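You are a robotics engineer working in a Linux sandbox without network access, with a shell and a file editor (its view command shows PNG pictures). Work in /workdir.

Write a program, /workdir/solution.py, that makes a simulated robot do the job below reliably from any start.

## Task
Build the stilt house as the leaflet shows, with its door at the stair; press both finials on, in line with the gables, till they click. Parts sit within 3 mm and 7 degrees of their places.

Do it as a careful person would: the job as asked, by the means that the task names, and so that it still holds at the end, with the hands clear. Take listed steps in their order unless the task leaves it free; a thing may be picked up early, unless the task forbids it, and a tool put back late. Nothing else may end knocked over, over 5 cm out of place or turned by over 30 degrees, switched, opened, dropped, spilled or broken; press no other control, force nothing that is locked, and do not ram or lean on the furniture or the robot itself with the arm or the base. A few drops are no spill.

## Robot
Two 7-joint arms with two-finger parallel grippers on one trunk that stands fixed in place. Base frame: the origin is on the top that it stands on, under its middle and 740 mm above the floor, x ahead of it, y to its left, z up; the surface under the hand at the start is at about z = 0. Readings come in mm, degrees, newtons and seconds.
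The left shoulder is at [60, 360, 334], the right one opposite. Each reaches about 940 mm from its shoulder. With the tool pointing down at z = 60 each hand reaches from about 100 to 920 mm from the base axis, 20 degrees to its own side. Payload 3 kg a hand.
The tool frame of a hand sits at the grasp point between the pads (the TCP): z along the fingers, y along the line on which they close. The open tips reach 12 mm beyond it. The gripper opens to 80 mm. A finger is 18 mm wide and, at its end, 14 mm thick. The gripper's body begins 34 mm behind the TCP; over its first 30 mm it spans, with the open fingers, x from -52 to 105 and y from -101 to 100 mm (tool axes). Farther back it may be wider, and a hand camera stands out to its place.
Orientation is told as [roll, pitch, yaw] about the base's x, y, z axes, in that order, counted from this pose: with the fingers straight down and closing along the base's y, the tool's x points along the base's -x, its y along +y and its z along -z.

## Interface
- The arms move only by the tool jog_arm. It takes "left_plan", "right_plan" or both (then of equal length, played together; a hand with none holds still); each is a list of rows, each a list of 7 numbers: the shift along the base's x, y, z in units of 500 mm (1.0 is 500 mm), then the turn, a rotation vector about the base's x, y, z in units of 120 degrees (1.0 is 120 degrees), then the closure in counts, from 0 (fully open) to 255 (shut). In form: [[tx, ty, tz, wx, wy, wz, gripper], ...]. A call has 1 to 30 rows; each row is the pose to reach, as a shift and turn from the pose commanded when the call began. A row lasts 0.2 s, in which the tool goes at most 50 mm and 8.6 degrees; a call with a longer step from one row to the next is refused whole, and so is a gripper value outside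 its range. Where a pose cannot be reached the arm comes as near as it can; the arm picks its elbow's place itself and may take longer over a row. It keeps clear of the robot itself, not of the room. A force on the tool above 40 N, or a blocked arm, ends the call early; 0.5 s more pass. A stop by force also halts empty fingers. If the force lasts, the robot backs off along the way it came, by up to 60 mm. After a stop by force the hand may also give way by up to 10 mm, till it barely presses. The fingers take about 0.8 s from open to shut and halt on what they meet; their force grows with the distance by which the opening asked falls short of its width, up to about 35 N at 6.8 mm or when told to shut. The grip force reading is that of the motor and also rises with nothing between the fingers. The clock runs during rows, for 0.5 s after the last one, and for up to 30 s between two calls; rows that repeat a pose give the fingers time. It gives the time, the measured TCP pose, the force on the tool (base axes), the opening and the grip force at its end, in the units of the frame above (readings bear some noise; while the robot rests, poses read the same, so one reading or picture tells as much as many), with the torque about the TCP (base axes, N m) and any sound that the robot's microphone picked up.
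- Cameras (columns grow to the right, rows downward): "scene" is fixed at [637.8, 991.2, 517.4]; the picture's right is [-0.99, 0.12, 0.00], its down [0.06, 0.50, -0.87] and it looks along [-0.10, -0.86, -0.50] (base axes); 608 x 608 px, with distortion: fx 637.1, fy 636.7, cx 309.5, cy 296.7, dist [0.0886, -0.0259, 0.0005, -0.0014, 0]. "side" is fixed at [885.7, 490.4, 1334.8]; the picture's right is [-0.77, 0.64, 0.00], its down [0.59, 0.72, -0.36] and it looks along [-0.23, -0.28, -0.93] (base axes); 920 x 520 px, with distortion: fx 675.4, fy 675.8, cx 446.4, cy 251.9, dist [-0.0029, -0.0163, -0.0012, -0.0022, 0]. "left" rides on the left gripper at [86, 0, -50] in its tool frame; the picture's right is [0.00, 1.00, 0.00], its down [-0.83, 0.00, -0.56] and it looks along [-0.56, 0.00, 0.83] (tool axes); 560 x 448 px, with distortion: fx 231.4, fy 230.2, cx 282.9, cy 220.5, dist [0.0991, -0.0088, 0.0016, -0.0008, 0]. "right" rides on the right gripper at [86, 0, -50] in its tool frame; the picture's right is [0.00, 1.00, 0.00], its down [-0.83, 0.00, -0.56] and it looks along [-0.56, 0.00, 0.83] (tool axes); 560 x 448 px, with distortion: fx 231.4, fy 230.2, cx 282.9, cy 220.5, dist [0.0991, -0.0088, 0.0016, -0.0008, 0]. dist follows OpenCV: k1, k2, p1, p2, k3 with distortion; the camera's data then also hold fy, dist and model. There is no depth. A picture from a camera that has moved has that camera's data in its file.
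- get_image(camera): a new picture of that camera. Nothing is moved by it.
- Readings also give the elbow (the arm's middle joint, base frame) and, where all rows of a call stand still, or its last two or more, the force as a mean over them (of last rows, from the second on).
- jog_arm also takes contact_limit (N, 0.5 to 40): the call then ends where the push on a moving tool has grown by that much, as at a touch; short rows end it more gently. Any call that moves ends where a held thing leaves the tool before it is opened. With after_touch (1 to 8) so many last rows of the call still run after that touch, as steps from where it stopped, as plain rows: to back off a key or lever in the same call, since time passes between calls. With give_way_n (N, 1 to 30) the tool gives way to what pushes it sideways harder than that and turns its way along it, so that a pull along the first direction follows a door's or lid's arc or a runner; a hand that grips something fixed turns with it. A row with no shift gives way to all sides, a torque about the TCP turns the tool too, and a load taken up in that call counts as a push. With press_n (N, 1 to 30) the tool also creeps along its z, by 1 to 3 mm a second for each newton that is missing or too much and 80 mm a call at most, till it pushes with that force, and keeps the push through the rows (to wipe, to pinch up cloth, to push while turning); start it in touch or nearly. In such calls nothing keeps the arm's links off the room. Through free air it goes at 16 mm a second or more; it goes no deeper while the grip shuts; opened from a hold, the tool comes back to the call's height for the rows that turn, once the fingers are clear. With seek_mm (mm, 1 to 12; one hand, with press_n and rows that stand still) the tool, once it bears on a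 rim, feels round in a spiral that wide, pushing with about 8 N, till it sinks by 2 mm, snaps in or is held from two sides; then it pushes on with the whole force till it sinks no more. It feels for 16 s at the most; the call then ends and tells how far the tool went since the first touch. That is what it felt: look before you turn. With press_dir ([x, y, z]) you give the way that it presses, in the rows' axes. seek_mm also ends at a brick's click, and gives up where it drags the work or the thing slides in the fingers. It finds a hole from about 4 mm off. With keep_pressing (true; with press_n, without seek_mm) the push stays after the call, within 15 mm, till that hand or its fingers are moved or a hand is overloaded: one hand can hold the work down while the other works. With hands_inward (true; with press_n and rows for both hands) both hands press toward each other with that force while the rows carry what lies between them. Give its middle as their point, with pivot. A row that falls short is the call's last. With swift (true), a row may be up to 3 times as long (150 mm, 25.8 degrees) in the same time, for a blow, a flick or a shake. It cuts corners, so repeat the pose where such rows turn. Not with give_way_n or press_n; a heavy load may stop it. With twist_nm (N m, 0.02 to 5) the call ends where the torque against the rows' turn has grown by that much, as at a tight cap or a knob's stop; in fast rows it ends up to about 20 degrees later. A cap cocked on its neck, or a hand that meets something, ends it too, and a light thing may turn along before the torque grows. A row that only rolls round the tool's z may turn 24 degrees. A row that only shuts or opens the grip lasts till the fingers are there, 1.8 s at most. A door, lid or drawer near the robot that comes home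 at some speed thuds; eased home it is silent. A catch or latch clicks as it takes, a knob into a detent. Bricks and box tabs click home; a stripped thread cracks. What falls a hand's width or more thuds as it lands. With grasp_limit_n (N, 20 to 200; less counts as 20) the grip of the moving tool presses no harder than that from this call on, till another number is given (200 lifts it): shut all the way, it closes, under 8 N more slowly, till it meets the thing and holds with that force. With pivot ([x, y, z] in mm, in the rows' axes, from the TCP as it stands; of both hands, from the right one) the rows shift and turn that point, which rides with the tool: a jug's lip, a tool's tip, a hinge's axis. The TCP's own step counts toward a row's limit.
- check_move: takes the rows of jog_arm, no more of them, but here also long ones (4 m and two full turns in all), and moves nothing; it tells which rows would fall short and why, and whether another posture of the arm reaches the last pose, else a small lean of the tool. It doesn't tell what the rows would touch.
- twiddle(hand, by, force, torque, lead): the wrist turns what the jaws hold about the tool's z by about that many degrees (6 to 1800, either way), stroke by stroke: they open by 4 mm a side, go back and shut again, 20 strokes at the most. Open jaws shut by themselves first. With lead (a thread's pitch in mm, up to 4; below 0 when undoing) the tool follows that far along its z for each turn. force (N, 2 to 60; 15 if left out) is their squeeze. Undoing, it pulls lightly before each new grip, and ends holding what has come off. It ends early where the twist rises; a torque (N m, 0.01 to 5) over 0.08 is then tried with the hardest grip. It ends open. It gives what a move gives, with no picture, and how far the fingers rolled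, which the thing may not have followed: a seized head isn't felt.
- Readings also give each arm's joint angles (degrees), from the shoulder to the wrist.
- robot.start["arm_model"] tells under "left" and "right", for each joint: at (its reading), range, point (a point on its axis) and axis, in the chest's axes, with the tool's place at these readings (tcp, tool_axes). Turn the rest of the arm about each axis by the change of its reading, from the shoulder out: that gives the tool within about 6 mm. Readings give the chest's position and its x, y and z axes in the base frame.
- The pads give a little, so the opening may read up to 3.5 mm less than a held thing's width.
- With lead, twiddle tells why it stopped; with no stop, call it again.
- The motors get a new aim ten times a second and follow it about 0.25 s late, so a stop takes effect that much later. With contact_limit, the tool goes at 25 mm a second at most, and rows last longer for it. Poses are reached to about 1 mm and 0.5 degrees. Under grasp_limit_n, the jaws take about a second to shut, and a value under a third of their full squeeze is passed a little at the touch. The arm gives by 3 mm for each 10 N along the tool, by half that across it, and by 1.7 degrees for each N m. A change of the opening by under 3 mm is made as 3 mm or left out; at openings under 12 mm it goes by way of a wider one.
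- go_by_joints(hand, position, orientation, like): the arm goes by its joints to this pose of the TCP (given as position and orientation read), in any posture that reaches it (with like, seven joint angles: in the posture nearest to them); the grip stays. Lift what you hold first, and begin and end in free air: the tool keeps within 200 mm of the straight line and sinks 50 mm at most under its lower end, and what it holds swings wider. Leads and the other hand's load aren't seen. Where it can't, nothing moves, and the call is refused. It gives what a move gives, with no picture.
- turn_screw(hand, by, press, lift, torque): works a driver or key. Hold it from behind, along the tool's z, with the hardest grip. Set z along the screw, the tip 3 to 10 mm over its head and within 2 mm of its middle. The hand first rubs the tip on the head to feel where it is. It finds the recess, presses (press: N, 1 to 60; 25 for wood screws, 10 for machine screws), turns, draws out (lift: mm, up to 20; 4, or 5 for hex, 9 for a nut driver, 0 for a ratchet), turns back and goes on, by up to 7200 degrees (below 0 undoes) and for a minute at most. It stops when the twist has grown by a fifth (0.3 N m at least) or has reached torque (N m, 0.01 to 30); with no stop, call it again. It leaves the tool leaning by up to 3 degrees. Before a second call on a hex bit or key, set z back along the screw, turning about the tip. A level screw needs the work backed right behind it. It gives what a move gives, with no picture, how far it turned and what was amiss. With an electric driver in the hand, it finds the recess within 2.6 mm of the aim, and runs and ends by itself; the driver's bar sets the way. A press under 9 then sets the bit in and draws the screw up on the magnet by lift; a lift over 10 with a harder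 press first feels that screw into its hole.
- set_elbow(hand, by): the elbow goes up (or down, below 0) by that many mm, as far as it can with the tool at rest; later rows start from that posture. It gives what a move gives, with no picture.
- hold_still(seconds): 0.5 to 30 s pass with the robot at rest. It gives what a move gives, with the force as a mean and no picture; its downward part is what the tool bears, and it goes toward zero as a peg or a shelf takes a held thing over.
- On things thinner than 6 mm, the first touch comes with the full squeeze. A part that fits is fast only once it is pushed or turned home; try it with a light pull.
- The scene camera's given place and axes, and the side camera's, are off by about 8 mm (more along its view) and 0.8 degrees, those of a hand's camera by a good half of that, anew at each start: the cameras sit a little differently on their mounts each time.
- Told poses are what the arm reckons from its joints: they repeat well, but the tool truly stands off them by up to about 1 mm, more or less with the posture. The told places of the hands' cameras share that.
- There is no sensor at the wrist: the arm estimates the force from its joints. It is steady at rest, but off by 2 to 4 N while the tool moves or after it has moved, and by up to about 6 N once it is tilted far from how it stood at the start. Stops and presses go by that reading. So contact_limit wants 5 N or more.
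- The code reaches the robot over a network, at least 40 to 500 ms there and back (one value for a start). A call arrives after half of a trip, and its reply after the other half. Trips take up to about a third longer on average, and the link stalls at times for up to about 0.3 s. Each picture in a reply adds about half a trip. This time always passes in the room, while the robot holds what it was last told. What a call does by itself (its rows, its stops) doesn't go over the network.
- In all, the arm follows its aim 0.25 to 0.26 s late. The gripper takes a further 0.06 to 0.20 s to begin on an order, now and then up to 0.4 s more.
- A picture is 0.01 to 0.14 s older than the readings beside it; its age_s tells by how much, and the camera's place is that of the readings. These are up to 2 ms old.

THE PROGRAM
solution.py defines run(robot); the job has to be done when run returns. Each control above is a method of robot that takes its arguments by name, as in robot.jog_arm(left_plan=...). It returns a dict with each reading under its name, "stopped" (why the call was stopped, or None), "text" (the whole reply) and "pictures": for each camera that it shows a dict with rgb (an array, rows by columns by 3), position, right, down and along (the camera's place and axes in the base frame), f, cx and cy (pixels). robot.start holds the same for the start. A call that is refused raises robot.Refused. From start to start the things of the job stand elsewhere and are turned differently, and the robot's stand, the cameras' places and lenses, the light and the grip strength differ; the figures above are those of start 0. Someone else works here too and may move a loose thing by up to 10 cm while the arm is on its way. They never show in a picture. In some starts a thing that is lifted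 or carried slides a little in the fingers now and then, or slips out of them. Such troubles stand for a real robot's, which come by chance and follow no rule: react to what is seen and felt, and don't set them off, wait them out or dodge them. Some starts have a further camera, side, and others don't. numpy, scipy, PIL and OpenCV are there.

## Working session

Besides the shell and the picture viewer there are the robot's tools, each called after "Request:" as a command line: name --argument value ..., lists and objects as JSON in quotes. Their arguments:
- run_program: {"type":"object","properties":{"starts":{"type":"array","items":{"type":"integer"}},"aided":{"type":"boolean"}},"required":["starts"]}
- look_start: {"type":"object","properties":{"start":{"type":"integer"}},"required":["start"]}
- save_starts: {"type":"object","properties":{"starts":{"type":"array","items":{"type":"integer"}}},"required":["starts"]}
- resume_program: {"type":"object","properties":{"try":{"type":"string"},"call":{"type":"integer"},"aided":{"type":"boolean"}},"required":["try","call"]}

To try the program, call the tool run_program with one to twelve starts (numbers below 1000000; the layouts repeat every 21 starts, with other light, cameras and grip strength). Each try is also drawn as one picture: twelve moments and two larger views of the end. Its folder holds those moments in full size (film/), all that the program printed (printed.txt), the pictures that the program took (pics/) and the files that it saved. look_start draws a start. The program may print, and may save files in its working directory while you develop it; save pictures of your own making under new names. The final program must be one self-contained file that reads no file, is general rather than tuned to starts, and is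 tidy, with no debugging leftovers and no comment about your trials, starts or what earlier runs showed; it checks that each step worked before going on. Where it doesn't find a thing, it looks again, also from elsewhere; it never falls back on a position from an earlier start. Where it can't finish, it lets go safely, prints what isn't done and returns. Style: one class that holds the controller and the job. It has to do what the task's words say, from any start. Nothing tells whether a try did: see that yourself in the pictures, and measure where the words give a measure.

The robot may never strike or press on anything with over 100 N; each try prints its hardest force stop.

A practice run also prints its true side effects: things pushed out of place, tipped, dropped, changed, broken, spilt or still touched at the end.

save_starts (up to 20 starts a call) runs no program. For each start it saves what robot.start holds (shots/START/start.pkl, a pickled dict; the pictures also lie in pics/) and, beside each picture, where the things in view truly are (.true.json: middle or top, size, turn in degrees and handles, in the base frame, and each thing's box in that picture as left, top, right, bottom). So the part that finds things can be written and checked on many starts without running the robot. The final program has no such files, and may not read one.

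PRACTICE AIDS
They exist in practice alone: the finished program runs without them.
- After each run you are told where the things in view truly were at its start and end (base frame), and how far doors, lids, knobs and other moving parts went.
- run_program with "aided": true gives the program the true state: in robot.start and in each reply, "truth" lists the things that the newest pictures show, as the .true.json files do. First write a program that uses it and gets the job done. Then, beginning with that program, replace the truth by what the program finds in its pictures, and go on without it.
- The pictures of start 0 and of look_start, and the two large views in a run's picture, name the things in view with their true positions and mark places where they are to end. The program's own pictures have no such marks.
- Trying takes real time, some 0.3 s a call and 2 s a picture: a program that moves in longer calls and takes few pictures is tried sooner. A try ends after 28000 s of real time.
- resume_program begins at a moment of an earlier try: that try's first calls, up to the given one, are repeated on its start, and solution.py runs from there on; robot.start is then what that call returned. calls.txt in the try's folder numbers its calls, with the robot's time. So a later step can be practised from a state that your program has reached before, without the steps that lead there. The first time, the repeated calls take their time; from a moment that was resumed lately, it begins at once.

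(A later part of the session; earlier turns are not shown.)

```bash
cd /workdir && ls -la . src dev runs && cat src/p0_head.py src/p1_geometry.py src/p2_shapes.py
```

```text
.:
total 68
drwxr-xr-x  9 agent agent  4096 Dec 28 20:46 .
drwxr-xr-x 22 root  root   4096 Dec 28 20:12 ..
drwxr-xr-x  2 agent agent  4096 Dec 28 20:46 dev
drwxr-xr-x  2 agent agent  4096 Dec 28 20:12 pics
drwxr-xr-x  6 agent agent  4096 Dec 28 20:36 runs
drwxr-xr-x 42 agent agent  4096 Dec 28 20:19 shots
-rw-r--r--  1 agent agent 25212 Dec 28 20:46 solution.py
drwxr-xr-x  2 agent agent  4096 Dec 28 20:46 src
drwxr-xr-x  3 agent agent  4096 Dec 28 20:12 start0
drwxr-xr-x  2 agent agent  4096 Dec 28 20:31 v

dev:
total 48
drwxr-xr-x 2 agent agent  4096 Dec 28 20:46 .
drwxr-xr-x 9 agent agent  4096 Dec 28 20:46 ..
-rw-r--r-- 1 agent agent  2292 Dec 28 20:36 base.py
-rw-r--r-- 1 agent agent   278 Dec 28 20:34 eye005L.pkl
-rw-r--r-- 1 agent agent   457 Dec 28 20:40 eye006.pkl
-rw-r--r-- 1 agent agent  1459 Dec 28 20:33 geo.py
-rw-r--r-- 1 agent agent 12422 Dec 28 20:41 meas.py
-rw-r--r-- 1 agent agent   919 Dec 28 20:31 mos.py
-rw-r--r-- 1 agent agent  1808 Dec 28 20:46 survey_dev.py

runs:
total 24
drwxr-xr-x 6 agent agent 4096 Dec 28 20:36 .
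drwxr-xr-x 9 agent agent 4096 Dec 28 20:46 ..
drwxr-xr-x 3 agent agent 4096 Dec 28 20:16 002_start1
drwxr-xr-x 4 agent agent 4096 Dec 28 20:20 004_start0
drwxr-xr-x 4 agent agent 4096 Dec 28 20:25 005_start0
drwxr-xr-x 4 agent agent 4096 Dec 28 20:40 006_start0

src:
total 40
drwxr-xr-x 2 agent agent  4096 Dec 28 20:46 .
drwxr-xr-x 9 agent agent  4096 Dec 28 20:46 ..
-rw-r--r-- 1 agent agent  1146 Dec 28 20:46 p0_head.py
-rw-r--r-- 1 agent agent  2993 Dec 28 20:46 p1_geometry.py
-rw-r--r-- 1 agent agent 10375 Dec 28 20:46 p2_shapes.py
-rw-r--r-- 1 agent agent  6085 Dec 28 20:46 p3_arm.py
-rw-r--r-- 1 agent agent  2805 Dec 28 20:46 p4_motion.py
"""Builds the stilt house with two arms and their hand cameras.

Every part is known by its shape. Its place is found by laying that shape over the pictures;
grips and ways are then chosen so that hands and arms stay clear of all that stands about.
Lengths are in mm, angles in degrees, and a pose is a 4 x 4 matrix in the base frame.
"""
import itertools
from types import SimpleNamespace as Record

import cv2
import numpy as np
from numpy.linalg import inv, norm
from scipy.ndimage import maximum_filter, uniform_filter
from scipy.spatial import ConvexHull
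from scipy.spatial.transform import Rotation


class StiltHouseBuilder:
    """The controller of both arms, and the job that it does."""

    HANDS = ("left", "right")
    TOOL_DOWN = np.diag([-1.0, 1.0, -1.0, 1.0])
    FULL_OPENING = 80.0
    ROW_SHIFT, ROW_TURN = 45.0, 8.0

    def __init__(self, robot):
        self.robot = robot
        self.random = np.random.default_rng(0)
        self.shapes = self.make_shapes()
        self.arms = {hand: self.make_arm(hand) for hand in self.HANDS}
        self.things = []
        self.board = None
        self.note_readings(robot.start)

    # ------------------------------------------------------------------ geometry

    @staticmethod
    def pose(place=(0, 0, 0), turn=(0, 0, 0)):
        """The pose with this place and this rotation vector; both may be stacks."""
        place, turn = np.broadcast_arrays(np.asarray(place, float), np.asarray(turn, float))
        result = np.zeros(place.shape[:-1] + (4, 4))
        result[..., :3, :3] = Rotation.from_rotvec(np.radians(turn)).as_matrix()
        result[..., :3, 3] = place
        result[..., 3, 3] = 1
        return result

    @staticmethod
    def carry(pose, points):
        """Points of a pose's own frame in the outer frame."""
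        return points @ pose[:3, :3].T + pose[:3, 3]

    @staticmethod
    def difference(start, end):
        """The shift and the rotation vector that lead from one pose to another."""
        turn = Rotation.from_matrix(end[:3, :3] @ start[:3, :3].T).as_rotvec(degrees=True)
        return end[:3, 3] - start[:3, 3], turn

    @staticmethod
    def unit(vectors):
        return vectors / (norm(vectors, axis=-1, keepdims=True) + 1e-9)

    @staticmethod
    def lean(pose, axis=(0, 0, 1)):
        """The angle between a pose's z and an axis."""
        return np.degrees(np.arccos(np.clip(pose[:3, 2] @ axis, -1, 1)))

    def moved(self, pose, shift=(0, 0, 0), turn=(0, 0, 0)):
        """A pose turned about its own origin and shifted, both in the outer axes."""
        result = self.pose(turn=turn) @ pose
        result[..., :3, 3] = pose[..., :3, 3] + shift
        return result

    def raised(self, pose, height):
        return self.moved(pose, (0, 0, height))

    def spun(self, yaw):
        return self.pose(turn=(0, 0, yaw))

    @staticmethod
    def rectangle(x, y, width, height):
        return np.array([[-1, -1], [1, -1], [1, 1], [-1, 1]]) * (width / 2, height / 2) + (x, y)

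    @staticmethod
    def oval(x, y, radii, corners=16):
        angles = np.arange(corners) * 2 * np.pi / corners
        return np.column_stack([np.cos(angles), np.sin(angles)]) * radii + (x, y)

    def rounded(self, width, height, radius):
        middles = self.rectangle(0, 0, width - 2 * radius, height - 2 * radius)
        points = np.vstack([self.oval(x, y, radius) for x, y in middles])
        return points[ConvexHull(points).vertices]

    @staticmethod
    def on_plane(outline, level, axis=2):
        return np.insert(np.asarray(outline, float), axis, level, axis=1)

    def prism(self, outline, low, high, axis=2):
        return np.vstack([self.on_plane(outline, level, axis) for level in (low, high)])

    def turned(self, profile, x=0, y=0):
        """The corners of a round solid, from pairs of radius and height."""
        return np.vstack([self.on_plane(self.oval(x, y, radius), z) for radius, z in profile])

    @staticmethod
    def depth_in(planes, points):
        """How deep points lie in a convex solid; negative outside."""
        return -(points @ planes[:, :3].T + planes[:, 3]).max(axis=1)

    # ------------------------------------------------------------------ the parts' shapes

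    def make_shape(self, solids, paint, lines=(), step=1.5, **facts):
        """Samples the edges and the skin of a union of convex solids.

        paint names the colour at a point with a normal; lines are outlines on the faces,
        each with its face's normal; facts are kept with the shape.
        """
        hulls = [ConvexHull(corners) for corners in solids]
        planes = [np.unique(hull.equations.round(4), axis=0) for hull in hulls]
        edges, skin = [], []
        for index, hull in enumerate(hulls):
            others = planes[:index] + planes[index + 1:]
            edges.append(self.outer_edges(hull, others, step))
            skin.append(self.outer_skin(hull, others, 2 * step))
        for outline, normal in lines:
            ends = np.roll(outline, -1, axis=0) if len(outline) > 2 else outline[1:]
            edges += [self.edge_samples(a, b, normal, normal, step) for a, b in zip(outline, ends)]
        edges, skin = (self.random.permutation(np.vstack(rows)) for rows in (edges, skin))
        colours = np.array([self.COLOURS.index(paint(row[:3], row[3:])) for row in skin])
        corners = np.vstack(solids)
        low, high = corners.min(axis=0), corners.max(axis=0)
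        return Record(planes=planes, edges=edges, skin=skin, colours=colours, corners=corners,
                      cloud=np.vstack([corners, edges[:, :3], skin[:, :3]]), step=step,
                      middle=(low + high) / 2, half=(high - low) / 2,
                      radius=norm(high - low) / 2, **facts)

    def edge_samples(self, start, end, normal, other_normal, step):
        """Rows of point, direction and the normals of the two faces that meet there."""
        count = max(1, round(norm(end - start) / step))
        points = start + np.outer((np.arange(count) + 0.5) / count, end - start)
        rest = np.concatenate([self.unit(end - start), normal, other_normal])
        return np.hstack([points, np.tile(rest, (count, 1))])

    def covered(self, solids, points):
        return np.any([self.depth_in(planes, points) > 0 for planes in solids]
                      + [np.zeros(len(points), bool)], axis=0)

    def outer_edges(self, hull, others, step):
        """A solid's edges, without those that are buried or where a face goes on flat."""
        normals, rows = hull.equations[:, :3], []
        for face, neighbours in enumerate(hull.neighbors):
            for corner, other in enumerate(neighbours):
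                if other > face and normals[face] @ normals[other] < 0.9999:
                    start, end = hull.points[np.delete(hull.simplices[face], corner)]
                    rows.append(self.edge_samples(start, end, normals[face], normals[other], step))
        rows = np.vstack(rows)
        points, first, second = rows[:, :3], rows[:, 6:9], rows[:, 9:]
        keep = ~(self.covered(others, points + 0.2 * first)
                 & self.covered(others, points + 0.2 * second))
        for face, other in ((first, second), (second, first)):
            beyond = points + 0.5 * self.unit(other - face * (face * other).sum(1)[:, None])
            keep &= (self.covered(others, beyond + 0.1 * face)
                     | ~self.covered(others, beyond - 0.1 * face))
        return rows[keep]

    def outer_skin(self, hull, others, step):
        """Rows of point and normal, strewn over the free faces of a solid."""
        triangles = hull.points[hull.simplices]
        areas = norm(np.cross(*(triangles[:, k] - triangles[:, 0] for k in (1, 2))), axis=1)
        faces = self.random.choice(len(areas), int(hull.area / step ** 2), p=areas / areas.sum())
        shares = self.random.dirichlet((1, 1, 1), len(faces))
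        points = np.einsum("nk,nkd->nd", shares, triangles[faces])
        normals = hull.equations[faces, :3]
        return np.hstack([points, normals])[~self.covered(others, points + 0.2 * normals)]

    def make_shapes(self):
        return {"board": self.board_shape(), "stilt": self.stilt_shape(),
                "floor": self.floor_shape(), "window wall": self.wall_shape(door=False),
                "door wall": self.wall_shape(door=True), "gable": self.gable_shape(),
                "jar": self.jar_shape(), "stair": self.stair_shape(), "roof": self.roof_shape(),
                "finial": self.finial_shape(), "leaflet": self.leaflet_shape()}

    def on_top(self, outlines, height):
        return [(self.on_plane(outline, height), np.array([0, 0, 1.0])) for outline in outlines]

    def on_both_faces(self, outlines):
        return [(self.on_plane(outline, 2.5 * side, 1), np.array([0, side, 0.0]))
                for outline in outlines for side in (-1, 1)]

    def board_shape(self):
        holes = [self.rectangle(x, y, 12.4, 12.4) for x in (-44, 44) for y in (2, 44)]
        yard = self.oval(15.3, -60.9, (53.3, 30.5), 48)
        marks = [self.rectangle(0, -53.5, 33, 55), self.oval(47, -62, 10.4, 24)]
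        marks += [np.array(pair) for pair in zip(yard, np.roll(yard, -1, axis=0))
                  if abs(pair[0][0] + pair[1][0]) > 36 or pair[0][1] < -60]

        def paint(point, normal):
            if normal[2] < 0.5:
                return "any"
            in_yard = norm((point[:2] - (15.3, -60.9)) / (53.3, 30.5)) < 1
            return "pale" if in_yard else "green"

        return self.make_shape([self.prism(self.rounded(190, 190, 11.6), 0, 18)], paint,
                               self.on_top(holes + marks, 18), step=3, colour="green")

    def stilt_shape(self):
        solids = [self.prism(self.rectangle(0, 0, 11.8, 11.8), 0, 60),
                  self.turned([(3.4, 60), (3.4, 68), (1.7, 71)])]
        return self.make_shape(solids, lambda point, _: "brown" if point[2] < 60.1 else "any",
                               colour="brown")

    def floor_shape(self):
        signs = list(itertools.product((-1, 1), repeat=2))
        holes = [self.oval(44 * x, 21 * y, 3.7, 12) for x, y in signs]
        holes += [self.rectangle(34 * x, 35.5 * y, 20.4, 5.4) for x, y in signs]
        holes += [self.rectangle(x, 0, 5.4, 36.4) for x in (-59.5, 59.5)]
        solids = [self.prism(self.rounded(142, 96, 3), 0, 8),
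                  self.prism(self.rectangle(0, 0, 55.8, 5.8), 8, 36)]
        return self.make_shape(
            solids, lambda point, normal: "tan" if normal[2] > 0.5 and point[2] < 9 else "any",
            self.on_top(holes, 8), step=2.5, colour="tan")

    def windows(self, places):
        return [self.rectangle(x, 28, *size) for x in places for size in ((22.5, 26.6), (16, 20))]

    def wall_shape(self, door):
        places = (-36, 36) if door else (-36, 0, 36)
        outlines = self.windows(places) + [[(-56, 45.6), (56, 45.6)]]
        boards = [self.rectangle(0, 25, 111.8, 50)]
        if door:
            outlines += [[(x, 0), (x, 42)] for x in (-15.2, 15.2)] + [[(-15, 42), (15, 42)]]
            boards = [self.rectangle(x, 25, 43.9, 50) for x in (-33.95, 33.95)]
            boards.append(self.rectangle(0, 44.5, 24, 11))
        boards += [self.rectangle(x, -4, 20, 8) for x in (-34, 34)]

        def paint(point, normal):
            x, _, z = point
            framed = min(abs(x - place) for place in places) < 12 and abs(z - 28) < 14
            framed |= door and abs(x) < 16
            return "any" if framed or abs(normal[1]) < 0.5 or not 0 < z < 45 else "teal"

        return self.make_shape([self.prism(board, -2.5, 2.5, 1) for board in boards], paint,
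                               self.on_both_faces(outlines), step=2, colour="teal")

    def gable_shape(self):
        outline = [(-38.9, 0), (38.9, 0), (38.9, 50), (3, 93), (-3, 93), (-38.9, 50)]
        boards = [outline, self.rectangle(0, -4, 36, 8)]
        outlines = self.windows([0]) + [[(-39, 46.8), (39, 46.8)], [(-36, 52), (36, 52)]]

        def paint(point, normal):
            x, _, z = point
            framed = abs(x) < 12 and abs(z - 28) < 14
            return "any" if framed or abs(normal[1]) < 0.5 or not 0 < z < 46 else "yellow"

        return self.make_shape([self.prism(board, -2.5, 2.5, 1) for board in boards], paint,
                               self.on_both_faces(outlines), step=2, colour="yellow")

    def jar_shape(self):
        profiles = ([(9.6, 0), (9.6, 5)], [(9.6, 5), (14.5, 16), (14.5, 23.5), (9.1, 30)],
                    [(9.1, 30), (10.6, 33)])
        return self.make_shape([self.turned(profile) for profile in profiles],
                               lambda _, normal: "brown" if abs(normal[2]) < 0.9 else "any",
                               self.on_top([self.oval(0, 0, 8)], 33), colour="brown")

    def stair_shape(self):
        heights = 15 + 10.5 * np.arange(5)
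        solids = [self.prism(self.rectangle(0, 10.8 * (k - 2), 32, 10.8), 0, height)
                  for k, height in enumerate(heights)]
        return self.make_shape(solids, lambda _, normal: "grey" if normal[1] > -0.5 else "any",
                               colour="relief")

    def roof_shape(self):
        solids = [self.prism([(-8, 60.8), (8, 60.8), (8, 82), (-8, 82)], -71, 71, 0)]
        for side in (-1, 1):
            slope = [(59.1 * side, 0), (53.9 * side, 0), (0, 64.1), (0, 70.3)]
            solids += [self.prism(slope, -71, 71, 0),
                       self.turned([(3, 82), (3, 88), (1.8, 90)], 57 * side)]

        def paint(point, normal):
            return "brown" if point[2] < 82.1 and normal[2] > -0.1 else "any"

        return self.make_shape(solids, paint, step=2.5, colour="brown")

    def finial_shape(self):
        solids = [self.prism(self.rectangle(0, 0, 16, 16), 0, 12)]
        for side in (-1, 1):
            along = np.array([side * np.sin(np.radians(35.5)), np.cos(np.radians(35.5))])
            across = np.array([along[1], -along[0]])
            arm = [(0, 17.6) + along * a + across * b for a in (-8.5, 18.85) for b in (-2.25, 2.25)]
            solids.append(self.prism(arm, -2, 2, 0))
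        socket = (self.on_plane(self.oval(0, 0, 3.15, 12), 0), np.array([0, 0, -1.0]))
        return self.make_shape(solids, lambda *_: "yellow", [socket], step=1, colour="yellow")

    def leaflet_shape(self):
        solids = [self.prism([(-96, 0), (96, 0), (-54, 262), (-60, 262)], -210, 210, 1)]
        return self.make_shape(solids, lambda *_: "any", step=6, colour="relief")
```

```bash
cd /workdir && cat src/p3_arm.py src/p4_motion.py dev/survey_dev.py
```

```text
    # ------------------------------------------------------------------ the arms

    def make_arm(self, hand):
        start = self.robot.start
        model = start["arm_model"][hand]
        chest = self.pose(start["chest position"])
        chest[:3, :3] = np.transpose(start["chest axes"])
        home = self.pose(model["tcp"])
        home[:3, :3] = Rotation.from_matrix(np.transpose(model["tool_axes"])).as_matrix()
        return Record(name=hand, at=np.array(model["at"]), limits=np.array(model["range"]),
                      points=self.carry(chest, np.array(model["point"])), home=chest @ home,
                      axes=self.unit(np.array(model["axis"]) @ chest[:3, :3].T),
                      eye=np.eye(4), mount=None, bias=(np.zeros(3), np.zeros(3)), white=None,
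                      closure=0, load=None, grasp=None)

    def note_readings(self, reply):
        for hand, arm in self.arms.items():
            arm.told = self.pose(reply[f"{hand}_position"])
            arm.told[:3, :3] = Rotation.from_euler(
                "xyz", reply[f"{hand}_orientation"], degrees=True).as_matrix()
            arm.told = arm.told @ self.TOOL_DOWN
            arm.tool = self.moved(arm.told, *arm.bias)
            arm.joints = np.array(reply[f"{hand}_joint angles"], float)
            arm.opening = reply[f"{hand}_gripper_width"]
            arm.force = np.array(reply[f"{hand}_wrist_force"], float)
            if arm.load:
                arm.load.pose = arm.tool @ arm.grasp

    def other(self, arm):
        return self.arms["left" if arm.name == "right" else "right"]

    @staticmethod
    def chain(arm, joints):
        """The tool's pose, and a point and the axis of each joint, at these angles."""
        turns = Rotation.from_rotvec(arm.axes * np.radians(joints - arm.at)[:, None]).as_matrix()
        link, points, axes = np.eye(4), np.empty((7, 3)), np.empty((7, 3))
        for k, turn in enumerate(turns):
            points[k] = link[:3, :3] @ arm.points[k] + link[:3, 3]
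            axes[k] = link[:3, :3] @ arm.axes[k]
            link[:3, :3] = link[:3, :3] @ turn
            link[:3, 3] = points[k] - link[:3, :3] @ arm.points[k]
        return link @ arm.home, points, axes

    def solve(self, arm, goal, joints, rounds=8):
        """Joint angles near the given ones that reach a pose, or None."""
        low, high = arm.limits[:, 0] + 2, arm.limits[:, 1] - 2
        for _ in range(rounds):
            tool, points, axes = self.chain(arm, joints)
            shift, turn = self.difference(tool, goal)
            if norm(shift) < 1 and norm(turn) < 0.5:
                return joints
            error = np.concatenate([shift / 300, np.radians(turn)])
            error *= min(1, 0.5 / norm(error))
            rates = np.hstack([np.cross(axes, tool[:3, 3] - points) / 300, axes]).T
            for _ in range(2):
                step = np.degrees(rates.T @ np.linalg.solve(rates @ rates.T + 1e-3 * np.eye(6),
                                                            error))
                stuck = ((joints <= low) & (step < 0)) | ((joints >= high) & (step > 0))
                if not stuck.any():
                    break
                rates[:, stuck] = 0
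            joints = np.clip(joints + step, low, high)
        return None

    def posture_for(self, arm, goal):
        """Joint angles for a pose, found from the plain posture that faces it."""
        x, y, _ = goal[:3, 3] - 200 * goal[:3, 2] - arm.points[0]
        joints = np.array([np.degrees(np.arctan2(y, x)) * arm.axes[0, 2], 10, 0, 125, 0, 45, 0])
        tool, _, axes = self.chain(arm, joints)
        twist = self.twist(tool, goal) * np.sign(axes[6, 2])
        middle = arm.limits[6].mean()
        joints[6] = np.clip((twist - middle + 180) % 360 - 180 + middle, *arm.limits[6])
        return self.solve(arm, goal, joints, rounds=25)

    @staticmethod
    def twist(start, end):
        """The part about the vertical of the turn between two poses."""
        _, _, z, w = Rotation.from_matrix(end[:3, :3] @ start[:3, :3].T).as_quat()
        return (np.degrees(2 * np.arctan2(z, w)) + 180) % 360 - 180

    def link_balls(self, arm, joints):
        """Rows of middle and radius that enclose the arm from its elbow to its flange."""
        tool, points, axes = self.chain(arm, joints)
        elbow, wrist, flange = points[3], points[4], points[6]
        back = axes[4] * np.sign(axes[4] @ (elbow - wrist))
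        balls = [(*points[2], 72), (*elbow, 75), (*wrist, 56)]
        balls += [(*(wrist + back * length), 60) for length in (90, 170, 250, 330)]
        balls += [(*(wrist + back * length + axes[5] * side), 52)
                  for length in (0, 80) for side in (-70, 70)]
        balls += [(*(flange - tool[:3, 2] * length), 52) for length in (50, 105, 145)]
        return np.array(balls)

    def arm_balls(self, arm, joints):
        """Rows of middle and radius that enclose the arm with its hand."""
        hand = np.array([(0, -70, -70, 52), (0, 0, -70, 58), (0, 70, -70, 52), (0, 0, -130, 90),
                         (85, 0, -55, 30), (0, -35, -10, 38), (0, 35, -10, 38)], float)
        hand[:, :3] = self.carry(self.chain(arm, joints)[0], hand[:, :3])
        return np.vstack([self.link_balls(arm, joints), hand])

    @staticmethod
    def hand_boxes(opening):
        """The hand in its tool frame as boxes by two corners; the first four are the fingers."""
        half = opening / 2
        return np.array([[(-9.5, half, -10), (9.5, half + 15, 12)],
                         [(-9.5, -half - 15, -10), (9.5, -half, 12)],
                         [(-11, half, -36), (11, half + 26, -10)],
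                         [(-11, -half - 26, -36), (11, -half, -10)],
                         [(-21, -102, -52), (21, 102, -34)],
                         [(-32, -104, -105), (32, 104, -52)],
                         [(-53, -18, -88), (-27, 18, -37)],
                         [(70, -16, -75), (106, 16, -35)],
                         [(30, -8, -95), (75, 8, -55)],
                         [(-70, -88, -160), (70, 88, -105)]], float)

    # ------------------------------------------------------------------ moving

    def rows(self, arm, poses):
        """The rows that lead a tool from where it stands through these poses."""
        return [[*(shift / 500).tolist(), *(turn / 120).tolist(), arm.closure]
                for shift, turn in (self.difference(arm.tool, pose) for pose in poses)]

    def line(self, start, end, step=ROW_SHIFT):
        """Poses a row apart on the straight way between two poses."""
        shift, turn = self.difference(start, end)
        count = int(max(norm(shift) / step, norm(turn) / self.ROW_TURN)) + 1
        return [self.moved(start, shift * k / count, turn * k / count) for k in range(1, count + 1)]

    def jog(self, arm, poses, **options):
        """Leads a tool through poses. Tells whether it went to their end without a stop."""
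        for first in range(0, len(poses), 20):
            rows = self.rows(arm, poses[first:first + 20])
            reply = self.robot.jog_arm(**{f"{arm.name}_plan": rows}, **options)
            self.note_readings(reply)
            self.check_hold(arm)
            if reply["stopped"] or "out of reach" in reply["text"]:
                return False
        return True

    def check_hold(self, arm):
        pass

    def set_opening(self, arm, opening):
        arm.closure = int(round(255 * (1 - min(opening, self.FULL_OPENING) / self.FULL_OPENING)))
        self.jog(arm, [arm.tool])

    def arc(self, arm, start, end, twist):
        """Poses a row apart on a way round the shoulder, turning about the vertical by twist."""
        centre = arm.points[0, :2]
        near, far = (complex(*(pose[:2, 3] - centre)) for pose in (start, end))
        sweep = np.angle(far / near)
        _, swing = self.difference(start, self.moved(end, turn=(0, 0, -twist)))
        rise = end[2, 3] - start[2, 3]
        length = norm([abs(far) - abs(near), sweep * max(abs(near), abs(far)), rise])
        count = int(max(length / self.ROW_SHIFT, norm([twist, norm(swing)]) / self.ROW_TURN)) + 1
        poses = []
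        for share in np.arange(1, count + 1) / count:
            place = near * np.exp(1j * sweep * share) * (1 + (abs(far / near) - 1) * share) - near
            poses.append(self.moved(self.moved(start, turn=swing * share),
                                    (place.real, place.imag, rise * share), (0, 0, twist * share)))
        return poses

    def view_pose(self, target, distance, heading, dip):
        """The tool pose from which the camera looks at a point along a heading, dipping by dip."""
        tool = self.spun(heading) @ self.pose(turn=(0, dip - 56, 0)) @ self.TOOL_DOWN
        camera = np.array([86, 0, -50]) + distance * np.array([-0.56, 0, 0.83])
        return self.moved(tool, np.asarray(target) - tool[:3, :3] @ camera)

    COLOURS = ("any", "grey", "pale", "green", "tan", "yellow", "teal", "brown")
import pickle,time
def run(robot):
    t=time.time(); b=StiltHouseBuilder(robot); print('init',time.time()-t); L,R=b.arms['left'],b.arms['right']; log=[]
    def go(arm,goal):
        tw=b.twist(arm.tool,goal)
        for t in (tw,tw-360*np.sign(tw)):
            P=b.arc(arm,arm.tool,goal,t); q=arm.joints
            for p in P:
                q=b.solve(arm,p,q)
                if q is None: break
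            if q is not None: break
        else: print('no way',goal[:3,3]); return
        ok=b.jog(arm,P); print(arm.name,goal[:3,3].round(),ok,q.round(),arm.joints,b.posture_for(arm,goal))
    def snap(arm,tag):
        r=robot.get_image(camera=arm.name); p=r['pictures'][arm.name]
        log.append(dict(tag=tag,hand=arm.name,pic=p,truth=r.get('truth'),arms={h:dict(told=a.told,joints=a.joints,opening=a.opening) for h,a in b.arms.items()}))
    go(R,b.view_pose((540,-170,0),400,90,65)); snap(R,'survey')
    go(R,b.view_pose((480,-120,0),400,20,75)); snap(R,'survey')
    go(L,b.view_pose((580,430,0),400,0,75)); snap(L,'survey')
    go(L,b.view_pose((520,200,0),420,-90,70)); snap(L,'survey')
    go(L,b.view_pose((330,430,0),400,-170,75)); snap(L,'survey')
    go(L,b.view_pose((330,130,50),420,-160,60)); snap(L,'survey')
    c=np.array([t['centre'] for t in log[3]['truth'] if t['name']=='garden board'][0])
    go(R,b.view_pose((480,-300,0),400,20,75))
    for hd,dip in((-160,75),(-80,55),(0,70)): go(L,b.view_pose(c+[0,0,9],230,hd,dip)); snap(L,'cal')
    go(L,b.view_pose((580,430,0),400,0,75))
    for hd,dip in((0,70),(80,55),(160,75)): go(R,b.view_pose(c+[0,0,9],230,hd,dip)); snap(R,'cal')
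    pickle.dump(dict(log=log,start={k:v for k,v in robot.start.items() if k!='pictures'}),open('survey.pkl','wb'))
```

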